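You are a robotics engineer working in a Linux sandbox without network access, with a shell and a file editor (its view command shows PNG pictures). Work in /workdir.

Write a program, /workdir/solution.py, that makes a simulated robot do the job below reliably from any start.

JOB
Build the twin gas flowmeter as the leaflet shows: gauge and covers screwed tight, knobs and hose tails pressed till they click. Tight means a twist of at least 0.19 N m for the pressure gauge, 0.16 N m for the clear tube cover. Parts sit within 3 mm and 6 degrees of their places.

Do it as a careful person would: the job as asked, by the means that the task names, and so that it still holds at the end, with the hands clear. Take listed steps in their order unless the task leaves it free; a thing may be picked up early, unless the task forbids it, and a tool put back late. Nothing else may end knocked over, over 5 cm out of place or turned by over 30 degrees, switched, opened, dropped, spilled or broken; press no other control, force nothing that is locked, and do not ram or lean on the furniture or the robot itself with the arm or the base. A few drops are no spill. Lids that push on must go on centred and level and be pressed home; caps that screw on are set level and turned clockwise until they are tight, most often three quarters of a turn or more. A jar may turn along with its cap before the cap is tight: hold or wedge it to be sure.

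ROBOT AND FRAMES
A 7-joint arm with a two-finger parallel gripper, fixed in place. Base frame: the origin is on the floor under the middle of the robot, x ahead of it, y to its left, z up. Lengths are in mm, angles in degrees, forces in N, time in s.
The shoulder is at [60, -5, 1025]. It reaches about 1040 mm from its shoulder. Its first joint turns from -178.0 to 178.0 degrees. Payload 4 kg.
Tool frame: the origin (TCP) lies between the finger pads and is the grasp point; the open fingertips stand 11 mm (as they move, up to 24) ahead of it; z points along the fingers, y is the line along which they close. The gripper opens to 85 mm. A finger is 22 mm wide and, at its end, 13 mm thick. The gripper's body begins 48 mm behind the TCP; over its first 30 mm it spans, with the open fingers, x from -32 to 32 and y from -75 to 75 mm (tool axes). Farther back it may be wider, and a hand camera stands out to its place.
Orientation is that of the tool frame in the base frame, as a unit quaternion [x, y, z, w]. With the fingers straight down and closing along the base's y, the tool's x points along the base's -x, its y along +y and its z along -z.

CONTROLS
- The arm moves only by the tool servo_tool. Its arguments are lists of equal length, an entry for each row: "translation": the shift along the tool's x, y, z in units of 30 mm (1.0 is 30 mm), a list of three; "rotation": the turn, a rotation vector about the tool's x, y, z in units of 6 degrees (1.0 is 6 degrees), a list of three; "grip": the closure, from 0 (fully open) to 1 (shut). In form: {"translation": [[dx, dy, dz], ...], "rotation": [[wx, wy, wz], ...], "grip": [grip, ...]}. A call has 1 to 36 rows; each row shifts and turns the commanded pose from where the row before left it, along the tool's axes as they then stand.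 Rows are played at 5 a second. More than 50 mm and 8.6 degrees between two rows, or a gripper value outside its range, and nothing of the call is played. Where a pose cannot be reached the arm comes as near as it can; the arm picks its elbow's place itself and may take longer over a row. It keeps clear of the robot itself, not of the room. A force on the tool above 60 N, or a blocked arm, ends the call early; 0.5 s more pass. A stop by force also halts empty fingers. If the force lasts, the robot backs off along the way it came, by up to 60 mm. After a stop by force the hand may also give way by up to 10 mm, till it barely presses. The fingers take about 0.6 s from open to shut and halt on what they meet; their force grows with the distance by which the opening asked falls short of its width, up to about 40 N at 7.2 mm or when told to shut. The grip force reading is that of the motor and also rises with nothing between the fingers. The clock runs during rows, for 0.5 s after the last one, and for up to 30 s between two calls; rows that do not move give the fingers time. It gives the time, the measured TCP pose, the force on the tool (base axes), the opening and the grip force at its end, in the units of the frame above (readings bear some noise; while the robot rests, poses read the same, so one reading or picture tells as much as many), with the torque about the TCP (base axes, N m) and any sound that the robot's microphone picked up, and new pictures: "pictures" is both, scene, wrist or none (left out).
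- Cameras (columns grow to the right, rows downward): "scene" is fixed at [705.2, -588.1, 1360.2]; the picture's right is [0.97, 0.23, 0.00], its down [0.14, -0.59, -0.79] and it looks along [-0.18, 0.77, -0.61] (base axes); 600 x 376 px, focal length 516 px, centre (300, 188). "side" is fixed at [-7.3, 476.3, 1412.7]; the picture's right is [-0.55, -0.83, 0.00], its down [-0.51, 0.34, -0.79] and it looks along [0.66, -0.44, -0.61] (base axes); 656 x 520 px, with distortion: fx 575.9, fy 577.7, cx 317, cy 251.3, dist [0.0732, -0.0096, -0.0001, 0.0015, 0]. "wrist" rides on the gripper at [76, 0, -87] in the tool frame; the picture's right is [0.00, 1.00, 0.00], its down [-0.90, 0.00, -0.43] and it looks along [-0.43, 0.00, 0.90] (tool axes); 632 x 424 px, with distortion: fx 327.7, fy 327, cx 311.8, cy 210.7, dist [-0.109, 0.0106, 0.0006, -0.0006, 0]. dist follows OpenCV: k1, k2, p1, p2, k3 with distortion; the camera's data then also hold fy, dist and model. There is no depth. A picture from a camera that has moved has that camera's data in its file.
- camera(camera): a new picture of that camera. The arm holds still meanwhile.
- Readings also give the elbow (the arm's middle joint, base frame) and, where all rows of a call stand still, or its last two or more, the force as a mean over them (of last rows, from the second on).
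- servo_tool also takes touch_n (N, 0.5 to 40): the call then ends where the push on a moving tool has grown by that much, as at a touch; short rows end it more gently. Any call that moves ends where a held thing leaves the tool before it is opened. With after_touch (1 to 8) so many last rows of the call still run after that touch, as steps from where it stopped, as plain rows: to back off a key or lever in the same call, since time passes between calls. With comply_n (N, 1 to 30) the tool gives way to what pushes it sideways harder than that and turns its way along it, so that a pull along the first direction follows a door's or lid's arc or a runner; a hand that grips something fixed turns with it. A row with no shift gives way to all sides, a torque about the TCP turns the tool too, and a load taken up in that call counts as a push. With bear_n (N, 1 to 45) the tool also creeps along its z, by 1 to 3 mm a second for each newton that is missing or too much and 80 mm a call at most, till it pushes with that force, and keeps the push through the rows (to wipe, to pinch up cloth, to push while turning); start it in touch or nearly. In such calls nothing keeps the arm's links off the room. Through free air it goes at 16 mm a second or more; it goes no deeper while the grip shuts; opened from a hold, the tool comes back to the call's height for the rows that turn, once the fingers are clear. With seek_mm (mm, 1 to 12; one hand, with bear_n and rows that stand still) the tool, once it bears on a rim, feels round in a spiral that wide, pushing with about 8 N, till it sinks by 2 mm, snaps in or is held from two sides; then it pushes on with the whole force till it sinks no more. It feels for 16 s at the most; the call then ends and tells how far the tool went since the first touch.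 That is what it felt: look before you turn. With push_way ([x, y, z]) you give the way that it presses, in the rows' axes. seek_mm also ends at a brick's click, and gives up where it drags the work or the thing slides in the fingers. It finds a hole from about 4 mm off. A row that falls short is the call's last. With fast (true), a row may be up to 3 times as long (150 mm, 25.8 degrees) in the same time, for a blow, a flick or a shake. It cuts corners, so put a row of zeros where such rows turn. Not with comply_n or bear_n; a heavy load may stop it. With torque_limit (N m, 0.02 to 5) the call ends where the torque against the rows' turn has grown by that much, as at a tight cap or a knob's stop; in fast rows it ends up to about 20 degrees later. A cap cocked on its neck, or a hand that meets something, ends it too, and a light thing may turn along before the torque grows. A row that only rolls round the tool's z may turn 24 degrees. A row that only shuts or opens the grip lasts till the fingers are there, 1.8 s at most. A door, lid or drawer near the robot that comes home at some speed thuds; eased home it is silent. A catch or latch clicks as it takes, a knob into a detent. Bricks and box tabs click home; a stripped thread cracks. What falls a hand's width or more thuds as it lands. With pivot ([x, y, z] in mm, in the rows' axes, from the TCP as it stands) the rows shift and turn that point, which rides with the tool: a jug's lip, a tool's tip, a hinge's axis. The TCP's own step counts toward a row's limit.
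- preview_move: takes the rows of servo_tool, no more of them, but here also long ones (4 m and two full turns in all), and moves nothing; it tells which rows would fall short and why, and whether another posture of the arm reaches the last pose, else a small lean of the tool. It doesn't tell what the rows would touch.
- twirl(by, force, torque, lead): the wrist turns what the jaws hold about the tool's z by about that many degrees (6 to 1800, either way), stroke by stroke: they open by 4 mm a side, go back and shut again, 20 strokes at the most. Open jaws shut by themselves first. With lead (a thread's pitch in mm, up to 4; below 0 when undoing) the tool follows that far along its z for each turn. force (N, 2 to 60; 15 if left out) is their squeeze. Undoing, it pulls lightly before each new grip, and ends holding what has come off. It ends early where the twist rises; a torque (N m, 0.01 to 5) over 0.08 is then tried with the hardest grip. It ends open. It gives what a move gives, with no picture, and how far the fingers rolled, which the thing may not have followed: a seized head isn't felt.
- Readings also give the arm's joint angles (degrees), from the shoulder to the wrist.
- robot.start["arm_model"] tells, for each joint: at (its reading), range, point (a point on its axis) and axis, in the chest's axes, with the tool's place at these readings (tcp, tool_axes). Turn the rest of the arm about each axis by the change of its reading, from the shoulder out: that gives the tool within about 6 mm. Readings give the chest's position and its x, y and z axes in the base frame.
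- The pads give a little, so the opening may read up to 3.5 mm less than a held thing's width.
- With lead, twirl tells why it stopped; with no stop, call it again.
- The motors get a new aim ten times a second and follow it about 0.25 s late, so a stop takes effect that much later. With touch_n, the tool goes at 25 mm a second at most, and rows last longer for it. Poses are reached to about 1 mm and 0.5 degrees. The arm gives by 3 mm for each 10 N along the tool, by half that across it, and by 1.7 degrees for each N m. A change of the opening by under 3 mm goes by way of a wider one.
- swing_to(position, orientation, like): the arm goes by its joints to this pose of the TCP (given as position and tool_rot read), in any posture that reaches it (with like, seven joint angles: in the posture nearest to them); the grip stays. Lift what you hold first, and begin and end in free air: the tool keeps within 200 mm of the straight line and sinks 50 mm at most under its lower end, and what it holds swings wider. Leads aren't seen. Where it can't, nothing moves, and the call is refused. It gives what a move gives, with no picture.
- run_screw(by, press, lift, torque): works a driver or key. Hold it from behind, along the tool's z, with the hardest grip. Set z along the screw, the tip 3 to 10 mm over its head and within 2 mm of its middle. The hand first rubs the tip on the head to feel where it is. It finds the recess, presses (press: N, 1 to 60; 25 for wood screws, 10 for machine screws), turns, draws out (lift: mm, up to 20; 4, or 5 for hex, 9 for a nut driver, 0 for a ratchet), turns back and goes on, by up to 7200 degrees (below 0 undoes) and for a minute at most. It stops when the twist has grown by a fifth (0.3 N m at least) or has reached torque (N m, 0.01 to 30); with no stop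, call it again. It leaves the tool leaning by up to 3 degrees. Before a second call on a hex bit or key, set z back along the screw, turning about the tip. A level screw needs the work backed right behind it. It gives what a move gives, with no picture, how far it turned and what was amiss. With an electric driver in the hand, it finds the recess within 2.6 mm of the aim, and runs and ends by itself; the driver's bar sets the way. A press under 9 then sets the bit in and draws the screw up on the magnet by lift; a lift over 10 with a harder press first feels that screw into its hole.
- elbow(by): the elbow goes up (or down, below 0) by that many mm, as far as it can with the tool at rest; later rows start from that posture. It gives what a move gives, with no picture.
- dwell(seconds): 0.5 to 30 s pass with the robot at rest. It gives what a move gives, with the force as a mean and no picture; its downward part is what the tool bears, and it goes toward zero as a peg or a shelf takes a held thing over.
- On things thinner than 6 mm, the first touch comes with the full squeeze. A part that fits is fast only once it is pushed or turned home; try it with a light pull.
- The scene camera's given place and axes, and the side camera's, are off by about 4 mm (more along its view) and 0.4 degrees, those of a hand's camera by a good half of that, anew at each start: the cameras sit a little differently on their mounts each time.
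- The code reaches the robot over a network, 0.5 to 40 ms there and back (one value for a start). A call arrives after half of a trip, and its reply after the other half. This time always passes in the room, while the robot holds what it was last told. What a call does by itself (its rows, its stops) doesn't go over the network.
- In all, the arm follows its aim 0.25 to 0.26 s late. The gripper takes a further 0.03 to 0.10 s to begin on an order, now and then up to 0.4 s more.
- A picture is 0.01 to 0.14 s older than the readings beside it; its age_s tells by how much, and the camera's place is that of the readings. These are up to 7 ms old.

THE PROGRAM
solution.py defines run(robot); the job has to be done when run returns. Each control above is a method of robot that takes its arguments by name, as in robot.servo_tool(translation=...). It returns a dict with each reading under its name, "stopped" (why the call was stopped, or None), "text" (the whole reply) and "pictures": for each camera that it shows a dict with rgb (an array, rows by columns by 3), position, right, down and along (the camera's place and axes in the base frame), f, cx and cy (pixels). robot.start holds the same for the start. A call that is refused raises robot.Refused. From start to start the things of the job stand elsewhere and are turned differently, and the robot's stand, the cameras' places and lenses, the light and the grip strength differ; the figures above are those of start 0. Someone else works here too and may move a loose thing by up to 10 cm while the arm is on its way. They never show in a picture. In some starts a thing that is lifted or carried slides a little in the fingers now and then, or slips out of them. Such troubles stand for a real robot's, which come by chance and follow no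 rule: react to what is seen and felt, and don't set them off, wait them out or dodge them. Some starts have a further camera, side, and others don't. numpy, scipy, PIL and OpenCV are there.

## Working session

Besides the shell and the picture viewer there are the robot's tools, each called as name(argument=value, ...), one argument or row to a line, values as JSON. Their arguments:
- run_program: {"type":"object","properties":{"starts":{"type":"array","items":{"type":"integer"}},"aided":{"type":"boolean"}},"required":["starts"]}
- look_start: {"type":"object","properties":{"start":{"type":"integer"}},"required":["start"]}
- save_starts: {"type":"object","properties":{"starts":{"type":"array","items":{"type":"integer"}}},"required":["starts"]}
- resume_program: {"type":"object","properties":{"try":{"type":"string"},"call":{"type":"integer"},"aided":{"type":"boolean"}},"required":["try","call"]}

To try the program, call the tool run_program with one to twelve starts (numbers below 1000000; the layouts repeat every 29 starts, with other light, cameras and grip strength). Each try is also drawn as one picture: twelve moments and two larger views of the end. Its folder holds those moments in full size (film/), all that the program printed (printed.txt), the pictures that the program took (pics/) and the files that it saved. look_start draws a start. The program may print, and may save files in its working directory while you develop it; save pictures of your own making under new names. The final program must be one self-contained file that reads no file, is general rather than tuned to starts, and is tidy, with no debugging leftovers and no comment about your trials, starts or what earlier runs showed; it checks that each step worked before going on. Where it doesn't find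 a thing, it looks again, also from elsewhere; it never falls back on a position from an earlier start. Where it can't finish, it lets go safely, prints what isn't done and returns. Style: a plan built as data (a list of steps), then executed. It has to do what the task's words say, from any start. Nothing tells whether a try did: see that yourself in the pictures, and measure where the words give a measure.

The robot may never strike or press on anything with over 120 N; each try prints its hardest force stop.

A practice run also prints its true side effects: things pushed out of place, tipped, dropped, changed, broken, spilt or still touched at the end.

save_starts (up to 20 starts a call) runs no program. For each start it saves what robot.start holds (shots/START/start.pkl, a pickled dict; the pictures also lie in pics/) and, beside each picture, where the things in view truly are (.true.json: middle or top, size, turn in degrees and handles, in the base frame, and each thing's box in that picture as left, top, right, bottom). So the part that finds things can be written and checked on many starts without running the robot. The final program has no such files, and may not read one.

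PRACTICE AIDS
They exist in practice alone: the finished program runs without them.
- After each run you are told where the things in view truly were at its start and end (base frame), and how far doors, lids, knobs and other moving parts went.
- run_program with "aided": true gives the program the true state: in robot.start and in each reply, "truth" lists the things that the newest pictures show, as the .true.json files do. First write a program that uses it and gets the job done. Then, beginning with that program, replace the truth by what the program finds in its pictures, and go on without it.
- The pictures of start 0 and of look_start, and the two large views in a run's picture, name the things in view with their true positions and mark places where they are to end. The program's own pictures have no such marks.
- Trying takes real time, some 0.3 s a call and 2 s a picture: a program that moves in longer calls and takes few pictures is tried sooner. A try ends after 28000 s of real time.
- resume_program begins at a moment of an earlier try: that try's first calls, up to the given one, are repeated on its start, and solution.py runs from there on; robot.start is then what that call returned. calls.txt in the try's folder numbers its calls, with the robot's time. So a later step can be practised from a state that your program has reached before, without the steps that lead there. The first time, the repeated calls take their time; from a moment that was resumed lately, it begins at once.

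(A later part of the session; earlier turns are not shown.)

View /workdir/v/m0.png

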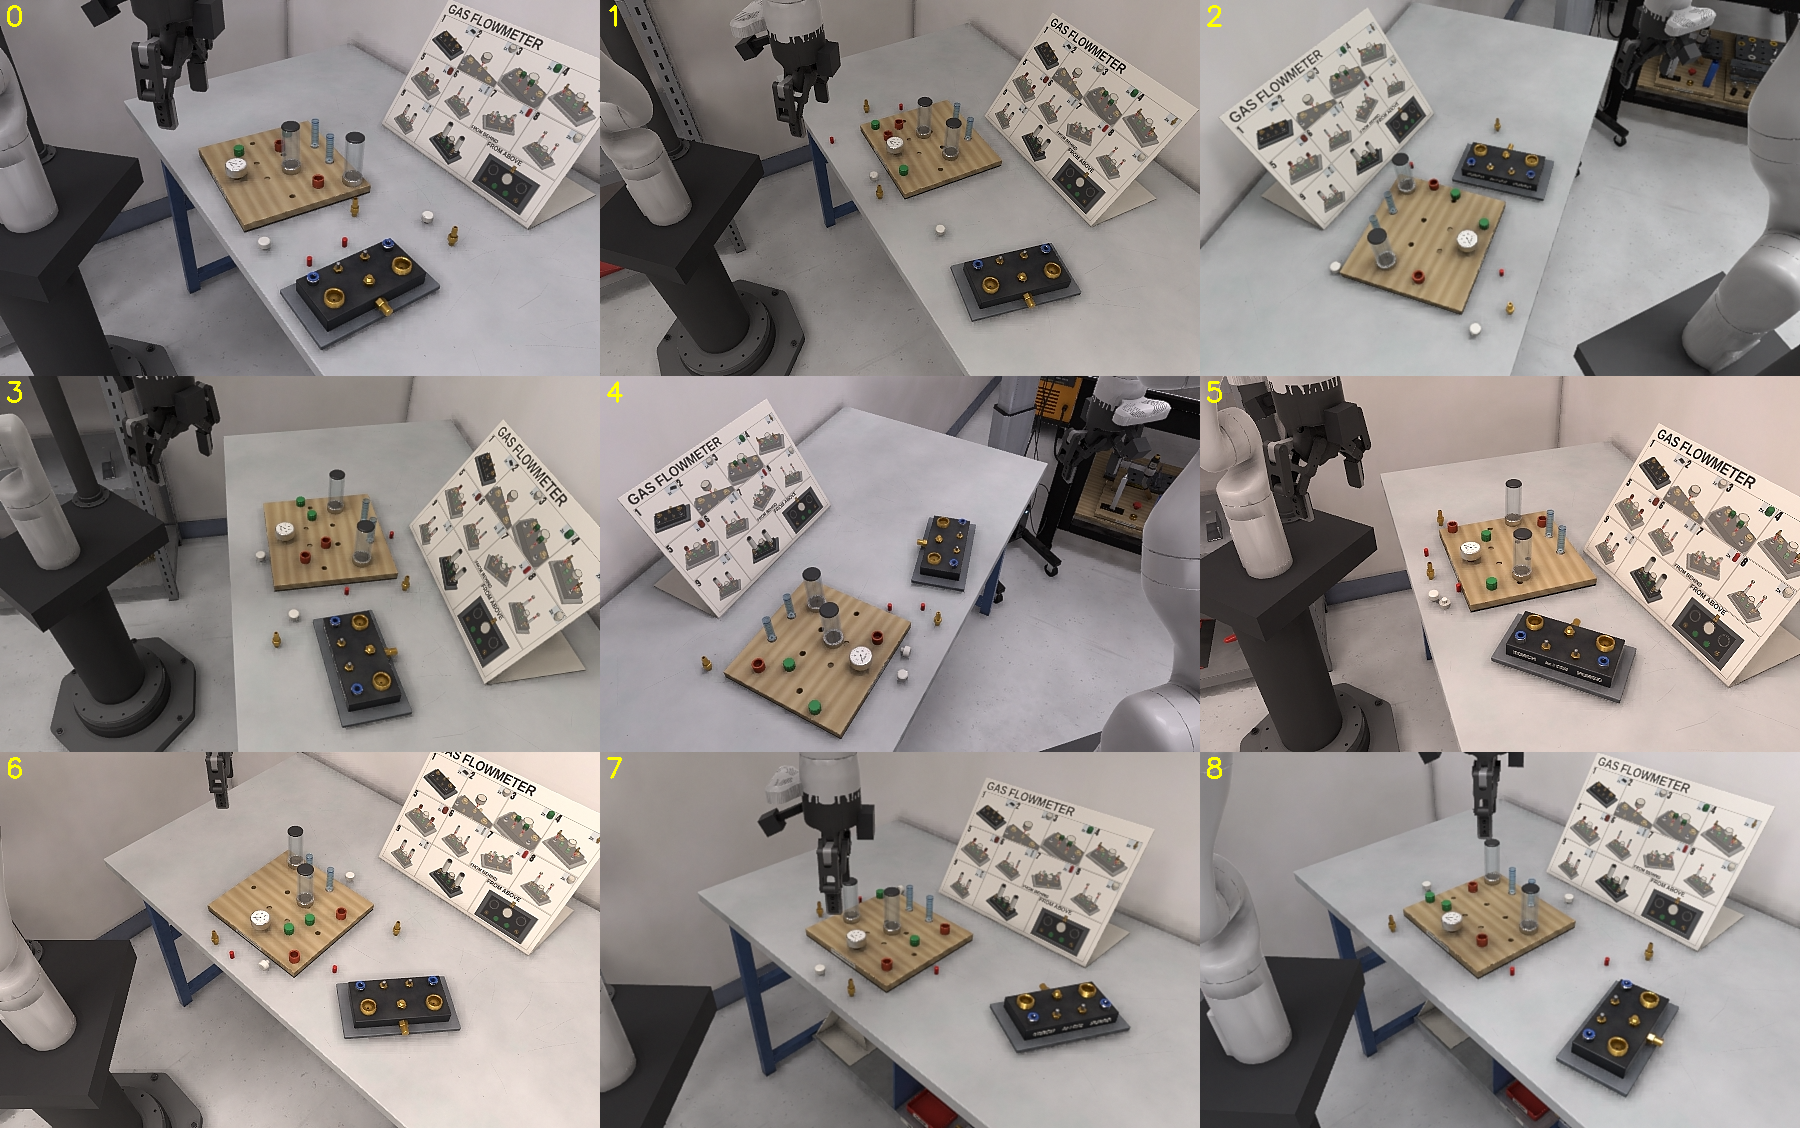

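View /workdir/v/m1.png

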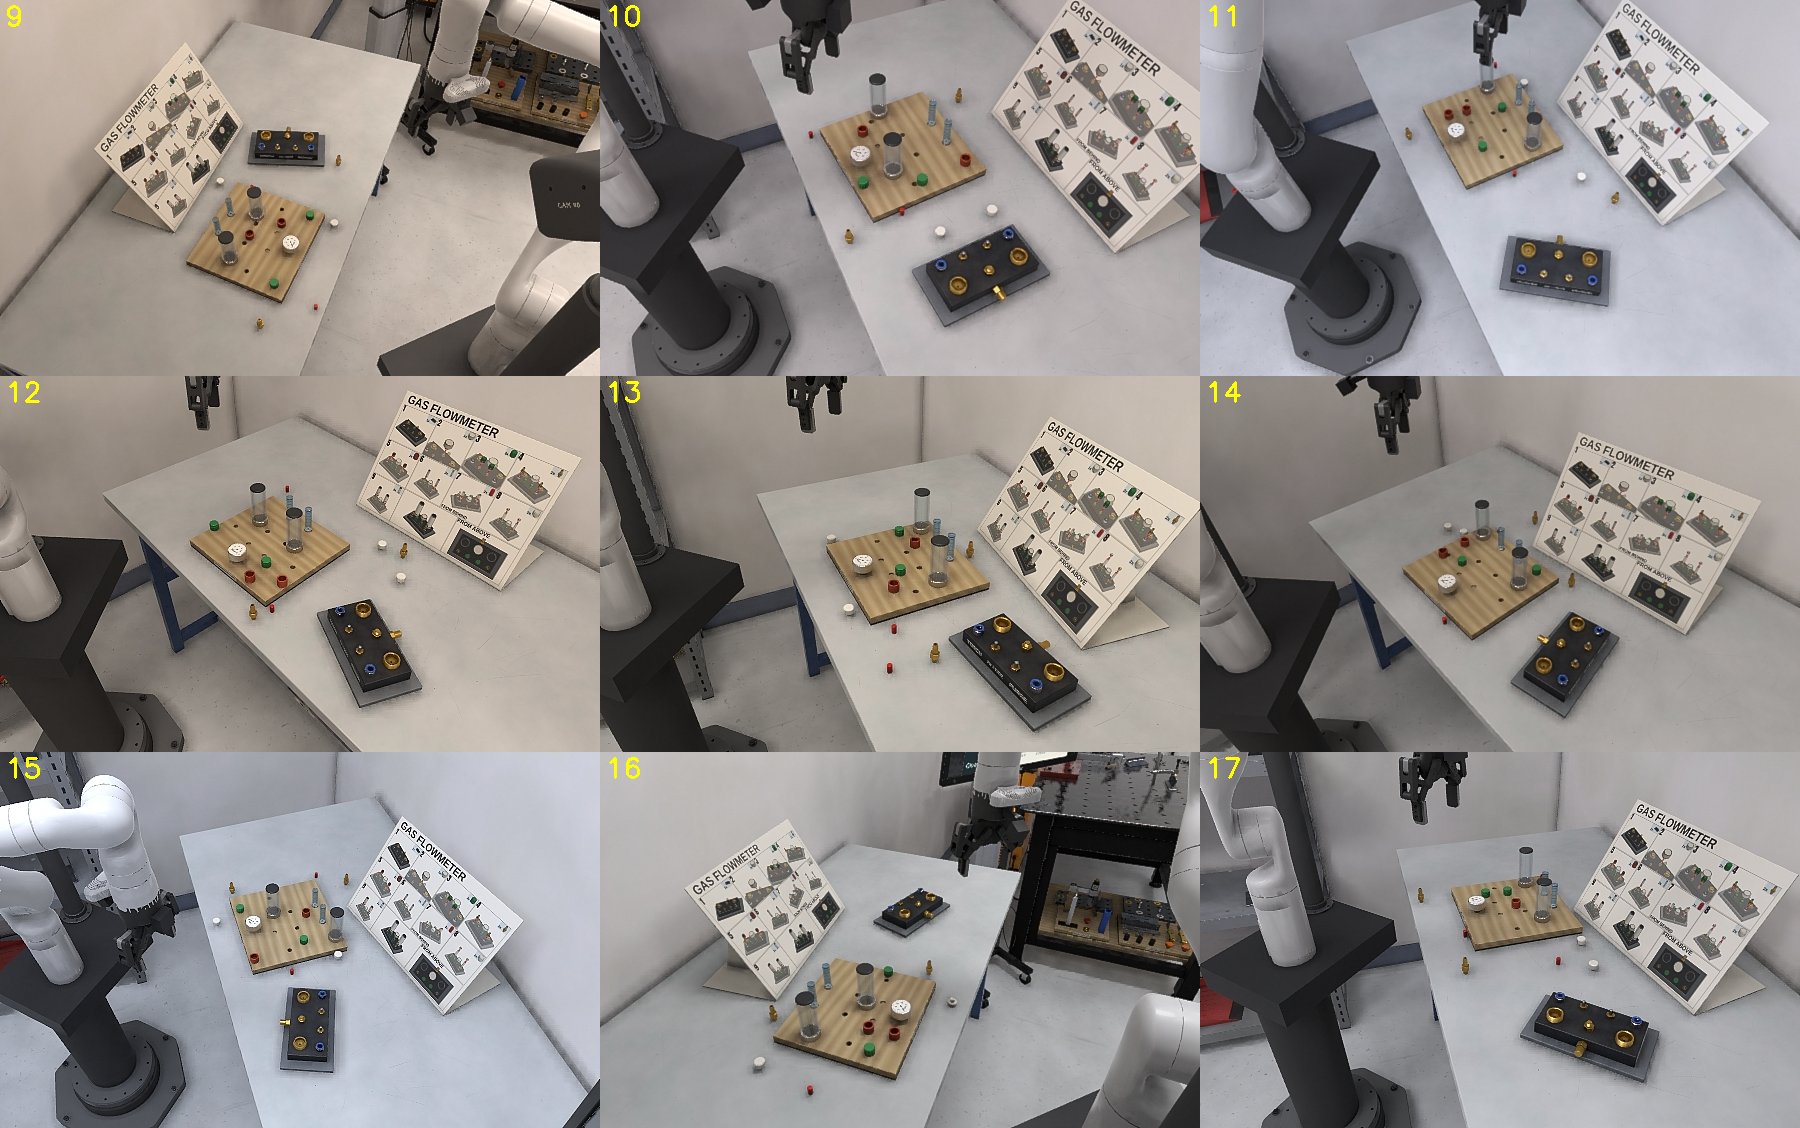

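View /workdir/v/m3.png

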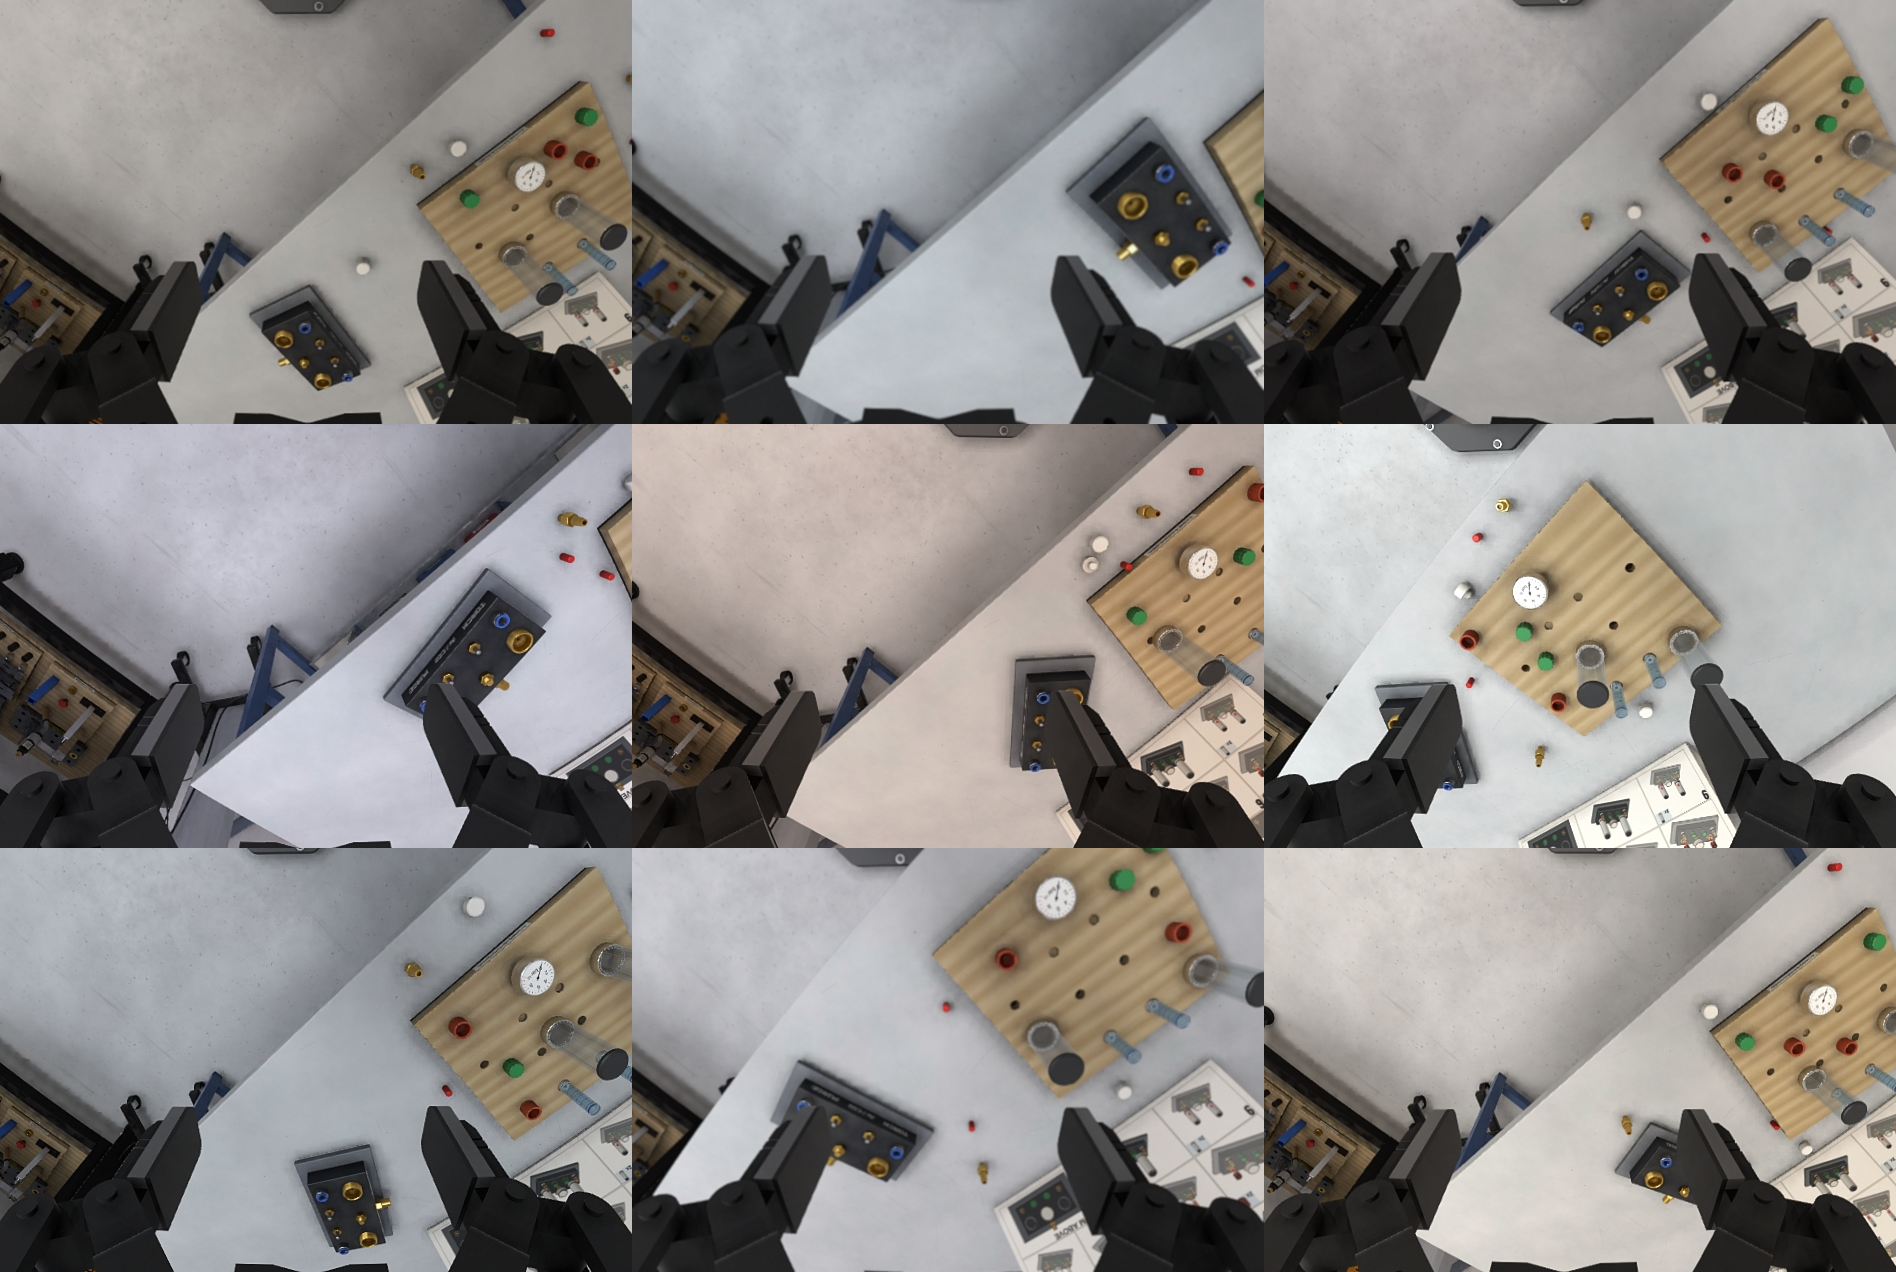

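```bash
cd /workdir; cat > dev/truth.py <<'E'
import json,pickle,glob
def truth(s):
    T={}
    for f in glob.glob(f'/workdir/shots/{s}/pics/*.true.json'):
        for th in json.load(open(f))['things']: T[(th['name'],tuple(th['centre']))]=th
    return list(T.values())
E
python3 -c "
import sys; sys.path.insert(0,'dev')
from truth import *
import numpy as np
from collections import Counter
C=Counter()
for s in range(29):
    T=truth(s)
    for t in T:
        C[(t['name'],tuple(t['size']),t['tilt'],tuple(t['foot_top_z']),tuple(k for k in t if k not in('name','centre','size','yaw','tilt','foot_top_z','box')))]+=1
        if t['tilt']!=0: print(s,t)
for k in sorted(C): print(k,C[k])
for s in range(29):
    T=[t for t in truth(s)]
    P=np.array([t['centre'] for t in T]); r=np.hypot(P[:,0]-60,P[:,1])
    D=np.hypot(*(P[:,None,:2]-P[None,:,:2]).transpose(2,0,1))+np.eye(len(P))*1e3
    i,j=np.unravel_index(D.argmin(),D.shape)
    print(s,'r',r.min().round(),r.max().round(),'x',P[:,0].min(),P[:,0].max(),'y',P[:,1].min(),P[:,1].max(),'near',D.min().round(),T[i]['name'],T[j]['name'])
"
```

```text
4 {'name': 'white tube stopper', 'centre': [418.0, 202.0, 750.0], 'size': [21.0, 21.0, 20.0], 'yaw': -38.0, 'tilt': 90, 'foot_top_z': [738.0, 763.0], 'box': [300, 270, 312, 281]}
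5 {'name': 'white tube stopper', 'centre': [458.0, 58.0, 750.0], 'size': [21.0, 21.0, 20.0], 'yaw': 104.0, 'tilt': 180, 'foot_top_z': [740.0, 760.0], 'box': [239, 221, 251, 234]}
6 {'name': 'white tube stopper', 'centre': [459.0, 142.0, 750.0], 'size': [21.0, 21.0, 20.0], 'yaw': 140.0, 'tilt': 90, 'foot_top_z': [736.0, 765.0], 'box': [259, 208, 270, 219]}
7 {'name': 'white tube stopper', 'centre': [525.0, 592.0, 750.0], 'size': [21.0, 21.0, 20.0], 'yaw': -48.0, 'tilt': 90, 'foot_top_z': [738.0, 763.0], 'box': [296, 133, 305, 142]}
16 {'name': 'white tube stopper', 'centre': [455.0, 49.0, 750.0], 'size': [21.0, 21.0, 20.0], 'yaw': -46.0, 'tilt': 180, 'foot_top_z': [740.0, 760.0], 'box': [347, 245, 357, 256]}
28 {'name': 'white tube stopper', 'centre': [545.0, 218.0, 750.0], 'size': [21.0, 21.0, 20.0], 'yaw': -135.0, 'tilt': 90, 'foot_top_z': [736.0, 765.0], 'box': [277, 179, 287, 189]}
('brass hose tail', (15.0, 17.0, 41.0), 0, (740.0, 781.0), ()) 58
('clear tube cover', (39.0, 39.0, 103.0), 0, (760.0, 863.0), ()) 58
('gas block', (220.0, 129.0, 56.0), 0, (740.0, 796.0), ()) 29
('green valve knob', (22.0, 22.0, 18.0), 0, (760.0, 778.0), ()) 58
('pressure gauge', (42.0, 42.0, 32.0), 0, (760.0, 792.0), ()) 29
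('red float', (10.0, 10.0, 18.0), 0, (740.0, 758.0), ()) 58
('rubber seal cup', (23.0, 23.0, 19.0), 0, (760.0, 779.0), ()) 58
('scale tube', (16.0, 16.0, 80.0), 0, (744.0, 824.0), ()) 58
('white tube stopper', (21.0, 21.0, 20.0), 0, (740.0, 760.0), ()) 52
('white tube stopper', (21.0, 21.0, 20.0), 90, (736.0, 765.0), ()) 2
('white tube stopper', (21.0, 21.0, 20.0), 90, (738.0, 763.0), ()) 2
('white tube stopper', (21.0, 21.0, 20.0), 180, (740.0, 760.0), ()) 2
0 r 382.0 757.0 x 377.0 811.0 y -46.0 348.0 near 60.0 rubber seal cup green valve knob
1 r 405.0 755.0 x 320.0 815.0 y 25.0 495.0 near 52.0 rubber seal cup pressure gauge
2 r 367.0 732.0 x 267.0 727.0 y 107.0 575.0 near 57.0 rubber seal cup green valve knob
3 r 451.0 760.0 x 397.0 745.0 y 107.0 495.0 near 56.0 green valve knob green valve knob
4 r 379.0 720.0 x 342.0 656.0 y 30.0 574.0 near 50.0 red float brass hose tail
5 r 329.0 649.0 x 298.0 708.0 y 44.0 376.0 near 29.0 white tube stopper white tube stopper
6 r 356.0 718.0 x 351.0 741.0 y 37.0 433.0 near 52.0 green valve knob green valve knob
7 r 407.0 781.0 x 340.0 827.0 y 148.0 592.0 near 50.0 red float green valve knob
8 r 344.0 712.0 x 206.0 727.0 y 44.0 495.0 near 51.0 green valve knob green valve knob
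9 r 398.0 803.0 x 321.0 808.0 y 58.0 445.0 near 64.0 scale tube scale tube
10 r 381.0 731.0 x 298.0 742.0 y 80.0 524.0 near 59.0 pressure gauge green valve knob
11 r 326.0 731.0 x 227.0 744.0 y 61.0 583.0 near 46.0 rubber seal cup rubber seal cup
12 r 408.0 792.0 x 382.0 827.0 y -71.0 446.0 near 41.0 red float brass hose tail
13 r 427.0 733.0 x 315.0 782.0 y 43.0 459.0 near 48.0 rubber seal cup scale tube
14 r 401.0 747.0 x 402.0 723.0 y 30.0 477.0 near 50.0 red float clear tube cover
15 r 410.0 813.0 x 300.0 698.0 y 126.0 621.0 near 44.0 rubber seal cup scale tube
16 r 398.0 768.0 x 354.0 828.0 y -27.0 463.0 near 44.0 scale tube red float
17 r 339.0 663.0 x 168.0 719.0 y 77.0 545.0 near 55.0 rubber seal cup clear tube cover
18 r 403.0 771.0 x 378.0 746.0 y 115.0 514.0 near 25.0 red float red float
19 r 351.0 757.0 x 318.0 759.0 y 42.0 431.0 near 35.0 red float red float
20 r 336.0 667.0 x 278.0 670.0 y 7.0 537.0 near 45.0 rubber seal cup green valve knob
21 r 312.0 712.0 x 291.0 729.0 y -4.0 416.0 near 51.0 clear tube cover green valve knob
22 r 313.0 650.0 x 271.0 709.0 y -30.0 419.0 near 43.0 red float white tube stopper
23 r 377.0 791.0 x 338.0 802.0 y 51.0 527.0 near 50.0 rubber seal cup rubber seal cup
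24 r 321.0 706.0 x 320.0 765.0 y 41.0 437.0 near 55.0 rubber seal cup pressure gauge
25 r 398.0 834.0 x 430.0 892.0 y -27.0 446.0 near 33.0 red float brass hose tail
26 r 380.0 686.0 x 290.0 693.0 y 41.0 471.0 near 30.0 red float brass hose tail
27 r 419.0 810.0 x 349.0 802.0 y 24.0 529.0 near 45.0 red float red float
28 r 359.0 702.0 x 193.0 695.0 y 44.0 475.0 near 54.0 rubber seal cup green valve knob
```

View /workdir/runs/002_start1/pics/000_side.png

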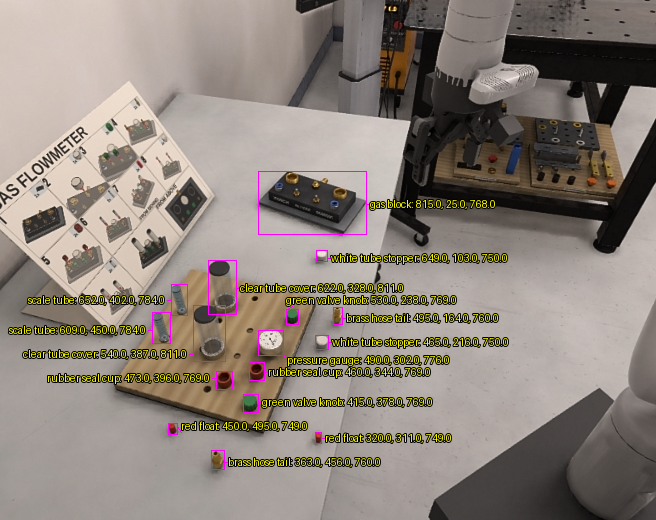

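```bash
cd /workdir; cat > dev/base.py <<'E'
import numpy as np, cv2, pickle, os, time
from scipy.spatial.transform import Rotation as Rot
def down(yaw):
    c,s=np.cos(np.radians(yaw)),np.sin(np.radians(yaw))
    return np.array([[c,-s,0],[s,c,0],[0,0,1]])@np.diag([-1.,1,-1])
CAM=np.array([76,0,-87.]); CR=np.array([[0,1,0],[-.9022,0,-.4312],[-.4312,0,.9022]]).T
class Arm:
    def __init__(s,robot):
        s.r=robot; s.take(robot.start); s.grip=0; s.log=[]
        s.cp,s.cR=s.p.copy(),s.R.copy()
    def take(s,o):
        s.o=o
        if 'position' in o:
            s.p=np.array(o['position'],float); s.R=Rot.from_quat(o['tool_rot']).as_matrix()
        return o
    def rows(s,p,R,step=40,ang=8,p0=None,R0=None):
        p0=s.p if p0 is None else p0; R0=s.R if R0 is None else R0
        rv=Rot.from_matrix(R0.T@R).as_rotvec()
        n=int(max(1,np.ceil(np.linalg.norm(p-p0)/step),np.ceil(np.degrees(np.linalg.norm(rv))/ang)))
        T=[];W=[]
        for i in range(n):
            Ri=R0@Rot.from_rotvec(rv*i/n).as_matrix()
            T.append((Ri.T@(p-p0)/n/30).tolist()); W.append((np.degrees(rv)/n/6).tolist())
        return T,W
    def go(s,p,R=None,grip=None,step=40,ang=8,hold=0,**k):
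        p=np.array(p,float); R=s.R if R is None else R
        if grip is not None: s.grip=grip
        T,W=s.rows(p,R,step,ang)
        T+=[[0,0,0]]*hold; W+=[[0,0,0]]*hold
        for i in range(0,len(T),36):
            o=s.take(s.r.servo_tool(translation=T[i:i+36],rotation=W[i:i+36],grip=[s.grip]*len(T[i:i+36]),**k))
            if o['stopped']: break
        print('go',p.round(1),'err',(s.p-p).round(2),np.degrees(Rot.from_matrix(s.R@R.T).as_rotvec()).round(2),'F',o['contact_force'],o['stopped'],'t',o['t'],'q',o['joint angles'])
        return o
    def pic(s,name='',cam='wrist'):
        o=s.r.camera(camera=cam); s.take(o)
        d=dict(o['pictures'][cam]); d.update(p=s.p,R=s.R,name=name,truth=o.get('truth'),gap=o.get('finger_gap'))
        s.log.append(d); return d
    def save(s): pickle.dump(s.log,open('log.pkl','wb'))
    def look(s,target,yaw,dist,tilt=0):
        R=down(yaw)@Rot.from_rotvec([0,np.radians(tilt),0]).as_matrix()
        c=np.array(target,float)-dist*(R@CR[:,2])
        return c-R@CAM,R
E
cat dev/base.py > solution.py; cat >> solution.py <<'E'
def run(robot):
    print(os.getcwd(), os.listdir('.'), os.path.exists('/workdir/dev'), os.cpu_count())
    a=Arm(robot); T=robot.start['truth']
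    T=T['things'] if isinstance(T,dict) else T
    b=[t for t in T if t['name']=='gas block'][0]; c=np.array(b['centre'])
    a.go([600,50,1050],down(0)); a.go([600,50,1050],down(0),hold=2); 
    o=robot.camera(camera='wrist'); print(o['text'], o.keys())
    a.go([650,250,1000],down(50)@Rot.from_rotvec([0,np.radians(-10),0]).as_matrix()); a.pic('leaf')
    a.go([700,330,1000],down(50)@Rot.from_rotvec([0,np.radians(-25),0]).as_matrix()); a.pic('leaf')
    a.go([600,50,1000],down(0))
    for yaw in (44,-46,-136):
        p,R=a.look(c+[0,0,15],yaw,190); a.go(p,R,hold=2); a.pic('block')
    p,R=a.look(c+[0,0,15],-46,190); a.go(p,R,hold=2)
    p,R=a.look(c+[0,0,15],44,200,25.5); a.go(p,R,hold=2); a.pic('blocktop')
    p,R=a.look(c+[0,0,15],44,190,-35); a.go(p,R,hold=2); a.pic('blockside')
    a.go([500,0,1000],down(0))
    for n,i in (('white tube stopper',0),('red float',0),('brass hose tail',0)):
        t=[t for t in T if t['name']==n][i]
        p,R=a.look(t['centre'],20,150); a.go(p+[0,0,150],R); a.go(p,R,hold=2); a.pic(n); a.go(p+[0,0,150],R)
    a.save()
E
```

```text
(no output)
```

run_program(
  starts=[0],
  aided=true,
)

```text
start 0: the program ran to its end; ended at 39 s after 32 calls; force stops 0; side effects: none; picture: runs/004_start0/film.png
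truly, at the start (base frame, mm): gas block middle [676.0, -46.0, 768.0], turned -136.0 degrees; rubber seal cup middle [559.0, 185.0, 769.0], turned -60.0 degrees; scale tube middle [524.0, 318.0, 784.0], turned -51.0 degrees; red float middle [583.0, -3.0, 749.0], turned -136.0 degrees; white tube stopper middle [501.0, 17.0, 750.0], turned 44.0 degrees; rubber seal cup middle [456.0, 288.0, 769.0], turned 7.0 degrees; scale tube middle [565.0, 268.0, 784.0], turned -51.0 degrees; red float middle [632.0, 54.0, 749.0], turned 154.0 degrees; white tube stopper middle [767.0, 148.0, 750.0], turned 28.0 degrees; pressure gauge middle [399.0, 175.0, 776.0], turned -51.0 degrees; clear tube cover middle [496.0, 224.0, 811.0], turned -4.0 degrees; green valve knob middle [456.0, 348.0, 769.0], turned 176.0 degrees; brass hose tail middle [637.0, 136.0, 760.0], turned 123.0 degrees; clear tube cover middle [620.0, 213.0, 811.0], turned -9.0 degrees; green valve knob middle [377.0, 253.0, 769.0], turned 146.0 degrees; brass hose tail middle [811.0, 98.0, 760.0], turned -95.0 degrees
truly, at the end (base frame, mm): gas block middle [676.0, -46.0, 768.0], turned -136.0 degrees; rubber seal cup middle [559.0, 185.0, 769.0], turned -60.0 degrees; scale tube middle [524.0, 318.0, 784.0], turned -51.0 degrees; red float middle [583.0, -3.0, 749.0], turned -136.0 degrees; white tube stopper middle [501.0, 17.0, 750.0], turned 44.0 degrees; rubber seal cup middle [456.0, 288.0, 769.0], turned 7.0 degrees; scale tube middle [565.0, 268.0, 784.0], turned -51.0 degrees; red float middle [632.0, 54.0, 749.0], turned 154.0 degrees; white tube stopper middle [767.0, 148.0, 750.0], turned 28.0 degrees; pressure gauge middle [399.0, 175.0, 776.0], turned -51.0 degrees; clear tube cover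 middle [496.0, 224.0, 811.0], turned -4.0 degrees; green valve knob middle [456.0, 348.0, 769.0], turned 176.0 degrees; brass hose tail middle [637.0, 136.0, 760.0], turned 123.0 degrees; clear tube cover middle [620.0, 212.0, 811.0], turned -8.0 degrees; green valve knob middle [377.0, 253.0, 769.0], turned 146.0 degrees; brass hose tail middle [811.0, 98.0, 760.0], turned -95.0 degrees
00.   50. 1000.] err [-0.5  2.5 -2.5] [ 0.34 -0.57 -0.23] F [0.1, -0.4, 0.2] None t 10.3 q [20.1, 34.6, 27.5, 70.1, -15.9, 78.2, -174.0]
go [671.7 -50.1 867.4] err [-1.54  0.12  0.28] [0.   0.   0.31] F [0.5, -1.5, 0.0] None t 12.4 q [2.4, 50.1, 15.8, 63.0, -12.9, 68.5, -123.0]
go [671.9 -41.7 867.4] err [-0.58 -2.06  0.38] [-0.21  0.09  9.28] F [-0.5, -0.2, 0.4] None t 15.8 q [24.5, 77.7, 99.5, 64.0, -82.7, 103.7, -175.2]
go [680.3 -41.9 867.4] err [-9.06 -2.22  0.38] [-0.1   0.24 99.27] F [-0.2, 1.3, 0.6] None t 16.6 q [24.4, 77.7, 99.4, 64.0, -82.6, 103.7, -175.2]
go [671.9 -41.7 867.4] err [-0.58 -2.46  0.48] [-0.21  0.09  8.8 ] F [0.5, 0.6, -0.1] None t 17.3 q [23.9, 80.7, 105.6, 63.9, -88.1, 107.9, -175.5]
go [698.3 -24.5 871.7] err [-6.29 -2.22 -1.45] [  0.6   -4.89 -12.87] F [-0.9, -0.9, 0.1] None t 21.0 q [4.8, 78.4, 76.1, 1.8, -62.1, 118.5, -147.8]
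go [637.7 -83.  848.8] err [-0.88  0.11 -0.35] [-0.31  0.23  0.03] F [0.2, -0.5, 0.9] None t 24.2 q [9.6, 55.9, 60.5, 96.9, -87.1, 78.8, -55.8]
go [ 500.    0. 1000.] err [ 0.  -0.9  0.4] [ 0.23 -0.34 -0.34] F [0.2, -0.5, 0.8] None t 26.4 q [47.7, 48.8, 96.3, 92.3, -49.0, 93.2, -132.1]
go [511.6  20.9 948.3] err [ 0.26  1.13 -0.43] [0.07 0.25 0.17] F [-0.8, 0.5, -0.1] None t 27.5 q [48.4, 51.0, 88.9, 95.1, -51.0, 86.2, -114.8]
go [511.6  20.9 798.3] err [-0.14 -0.57 -1.23] [-0.21 -0.15  0.15] F [-0.3, -1.0, 0.5] None t 29.2 q [45.1, 63.0, 77.5, 106.1, -66.3, 71.6, -105.6]
go [511.6  20.9 948.3] err [-0.64  0.63  3.27] [ 0.13 -0.09  0.15] F [0.8, 0.6, -0.5] None t 30.6 q [48.7, 50.4, 89.2, 95.3, -50.7, 86.0, -115.0]
go [5.936e+02 9.000e-01 9.473e+02] err [ 0.96 -1.57 -0.83] [0.21 0.15 0.04] F [0.4, -0.3, -0.4] None t 31.8 q [35.8, 55.9, 82.8, 77.6, -55.3, 91.4, -120.1]
go [593.6   0.9 797.3] err [ 1.36 -0.67 -0.73] [-0.27  0.19 -0.42] F [0.0, 0.2, -0.2] None t 33.5 q [35.7, 67.2, 74.9, 87.7, -65.6, 77.0, -114.4]
go [5.936e+02 9.000e-01 9.473e+02] err [-2.74  0.33  0.97] [-0.07 -0.25  0.15] F [0.1, 0.1, -0.1] None t 35.0 q [36.8, 54.9, 82.4, 78.8, -54.2, 90.0, -120.3]
go [647.6 139.9 958.3] err [ 0.56 -1.17 -1.33] [-0.04  0.23  0.04] F [-0.7, 0.8, -0.7] None t 36.4 q [39.6, 60.0, 79.1, 57.2, -58.9, 97.9, -143.2]
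go [647.6 139.9 808.3] err [ 2.36  1.63 19.47] [ 3.53 -0.19  0.28] F [-2.1, -1.4, 27.1] None t 38.1 q [40.7, 68.0, 73.9, 69.6, -67.0, 85.0, -135.1]
go [647.6 139.9 958.3] err [ -2.04   7.03 -18.13] [-3.48 -0.03 -0.19] F [-0.5, 0.4, 0.5] None t 39.4 q [42.6, 62.2, 81.0, 58.4, -58.3, 96.3, -144.4]
```

```bash
cd /workdir; ls runs/004_start0 runs/004_start0/*/; head -30 runs/004_start0/printed.txt; cut -c1-200 runs/004_start0/calls.txt | head -12
```

```text
runs/004_start0:
calls.txt
film
film.png
log.pkl
pics
printed.txt
solution.py

runs/004_start0/film/:
00_0s.png
01_7s.png
02_7s.png
03_12s.png
04_21s.png
05_21s.png
06_26s.png
07_26s.png
08_32s.png
09_38s.png
10_38s.png
11_39s.png

runs/004_start0/pics/:
000_scene.json
000_scene.png
000_side.json
000_side.png
000_wrist.json
000_wrist.png
003_wrist.json
003_wrist.png
006_wrist.json
006_wrist.png
008_wrist.json
008_wrist.png
012_wrist.json
012_wrist.png
014_wrist.json
014_wrist.png
016_wrist.json
016_wrist.png
020_wrist.json
020_wrist.png
022_wrist.json
022_wrist.png
027_wrist.json
027_wrist.png
032_wrist.json
032_wrist.png
037_wrist.json
037_wrist.png
/workdir/runs/004_start0 ['.link', 'solution.py', 'printed.txt', 'pics'] True 2
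go [ 600.   50. 1050.] err [-0.7 -0.9  2.1] [ 0.   -0.11  0.  ] F [0.9, 0.0, -0.9] None t 2.8 q [17.8, 33.5, 25.4, 61.2, -13.7, 87.9, -175.7]
go [ 600.   50. 1050.] err [ 1.1  0.6 -1.2] [0. 0. 0.] F [-0.1, -0.5, -0.5] None t 4.6 q [17.8, 33.9, 25.4, 61.1, -13.8, 87.7, -175.8]
taken dict_keys(['stopped', 'text', 'taken', 'truth', 'pictures'])
go [ 650.  250. 1000.] err [ 0.4  1.6 -1.8] [-0.13  0.06 -0.01] F [0.6, 0.2, -0.9] None t 6.8 q [25.8, 42.2, 12.0, 54.3, -13.8, 76.0, -145.0]
go [ 700.  330. 1000.] err [ 1.1 -2.2  1. ] [-0.15  0.45  0.09] F [0.6, 0.9, -0.5] None t 8.0 q [25.7, 44.0, 8.6, 54.4, -20.5, 61.5, -144.0]
go [ 600.   50. 1000.] err [-0.5  2.5 -2.5] [ 0.34 -0.57 -0.23] F [0.1, -0.4, 0.2] None t 10.3 q [20.1, 34.6, 27.5, 70.1, -15.9, 78.2, -174.0]
go [671.7 -50.1 867.4] err [-1.54  0.12  0.28] [0.   0.   0.31] F [0.5, -1.5, 0.0] None t 12.4 q [2.4, 50.1, 15.8, 63.0, -12.9, 68.5, -123.0]
go [671.9 -41.7 867.4] err [-0.58 -2.06  0.38] [-0.21  0.09  9.28] F [-0.5, -0.2, 0.4] None t 15.8 q [24.5, 77.7, 99.5, 64.0, -82.7, 103.7, -175.2]
go [680.3 -41.9 867.4] err [-9.06 -2.22  0.38] [-0.1   0.24 99.27] F [-0.2, 1.3, 0.6] None t 16.6 q [24.4, 77.7, 99.4, 64.0, -82.6, 103.7, -175.2]
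go [671.9 -41.7 867.4] err [-0.58 -2.46  0.48] [-0.21  0.09  8.8 ] F [0.5, 0.6, -0.1] None t 17.3 q [23.9, 80.7, 105.6, 63.9, -88.1, 107.9, -175.5]
go [698.3 -24.5 871.7] err [-6.29 -2.22 -1.45] [  0.6   -4.89 -12.87] F [-0.9, -0.9, 0.1] None t 21.0 q [4.8, 78.4, 76.1, 1.8, -62.1, 118.5, -147.8]
go [637.7 -83.  848.8] err [-0.88  0.11 -0.35] [-0.31  0.23  0.03] F [0.2, -0.5, 0.9] None t 24.2 q [9.6, 55.9, 60.5, 96.9, -87.1, 78.8, -55.8]
go [ 500.    0. 1000.] err [ 0.  -0.9  0.4] [ 0.23 -0.34 -0.34] F [0.2, -0.5, 0.8] None t 26.4 q [47.7, 48.8, 96.3, 92.3, -49.0, 93.2, -132.1]
go [511.6  20.9 948.3] err [ 0.26  1.13 -0.43] [0.07 0.25 0.17] F [-0.8, 0.5, -0.1] None t 27.5 q [48.4, 51.0, 88.9, 95.1, -51.0, 86.2, -114.8]
go [511.6  20.9 798.3] err [-0.14 -0.57 -1.23] [-0.21 -0.15  0.15] F [-0.3, -1.0, 0.5] None t 29.2 q [45.1, 63.0, 77.5, 106.1, -66.3, 71.6, -105.6]
go [511.6  20.9 948.3] err [-0.64  0.63  3.27] [ 0.13 -0.09  0.15] F [0.8, 0.6, -0.5] None t 30.6 q [48.7, 50.4, 89.2, 95.3, -50.7, 86.0, -115.0]
go [5.936e+02 9.000e-01 9.473e+02] err [ 0.96 -1.57 -0.83] [0.21 0.15 0.04] F [0.4, -0.3, -0.4] None t 31.8 q [35.8, 55.9, 82.8, 77.6, -55.3, 91.4, -120.1]
go [593.6   0.9 797.3] err [ 1.36 -0.67 -0.73] [-0.27  0.19 -0.42] F [0.0, 0.2, -0.2] None t 33.5 q [35.7, 67.2, 74.9, 87.7, -65.6, 77.0, -114.4]
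go [5.936e+02 9.000e-01 9.473e+02] err [-2.74  0.33  0.97] [-0.07 -0.25  0.15] F [0.1, 0.1, -0.1] None t 35.0 q [36.8, 54.9, 82.4, 78.8, -54.2, 90.0, -120.3]
go [647.6 139.9 958.3] err [ 0.56 -1.17 -1.33] [-0.04  0.23  0.04] F [-0.7, 0.8, -0.7] None t 36.4 q [39.6, 60.0, 79.1, 57.2, -58.9, 97.9, -143.2]
go [647.6 139.9 808.3] err [ 2.36  1.63 19.47] [ 3.53 -0.19  0.28] F [-2.1, -1.4, 27.1] None t 38.1 q [40.7, 68.0, 73.9, 69.6, -67.0, 85.0, -135.1]
go [647.6 139.9 958.3] err [ -2.04   7.03 -18.13] [-3.48 -0.03 -0.19] F [-0.5, 0.4, 0.5] None t 39.4 q [42.6, 62.2, 81.0, 58.4, -58.3, 96.3, -144.4]
1 2.8 s servo_tool
2 4.6 s servo_tool
3 4.6 s camera
4 6.8 s servo_tool
5 6.8 s camera
6 8.0 s servo_tool
7 8.0 s camera
8 10.3 s servo_tool
9 12.4 s servo_tool
10 12.4 s camera
11 15.8 s servo_tool
12 15.8 s camera
```

```bash
cd /workdir; cat > dev/mont.py <<'E'
import sys,cv2,numpy as np
def mont(ims,cols,out,scale=1):
    ims=[cv2.resize(i,None,fx=scale,fy=scale,interpolation=cv2.INTER_CUBIC if scale>1 else cv2.INTER_AREA) for i in ims]
    h=max(i.shape[0] for i in ims); w=max(i.shape[1] for i in ims)
    ims=[cv2.copyMakeBorder(i,0,h-i.shape[0],0,w-i.shape[1],0) for i in ims]
    while len(ims)%cols: ims.append(ims[0]*0)
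    cv2.imwrite(out,np.vstack([np.hstack(ims[i:i+cols]) for i in range(0,len(ims),cols)]))
if __name__=='__main__':
    mont([cv2.imread(f) for f in sys.argv[4:]],int(sys.argv[2]),sys.argv[1],float(sys.argv[3]))
E
P=runs/004_start0/pics; python3 dev/mont.py v/a.png 1 2 $P/006_wrist.png $P/008_wrist.png;  python3 dev/mont.py v/b.png 2 1.5 $P/012_wrist.png $P/014_wrist.png $P/020_wrist.png $P/022_wrist.png $P/027_wrist.png $P/032_wrist.png
```

```text
(no output)
```

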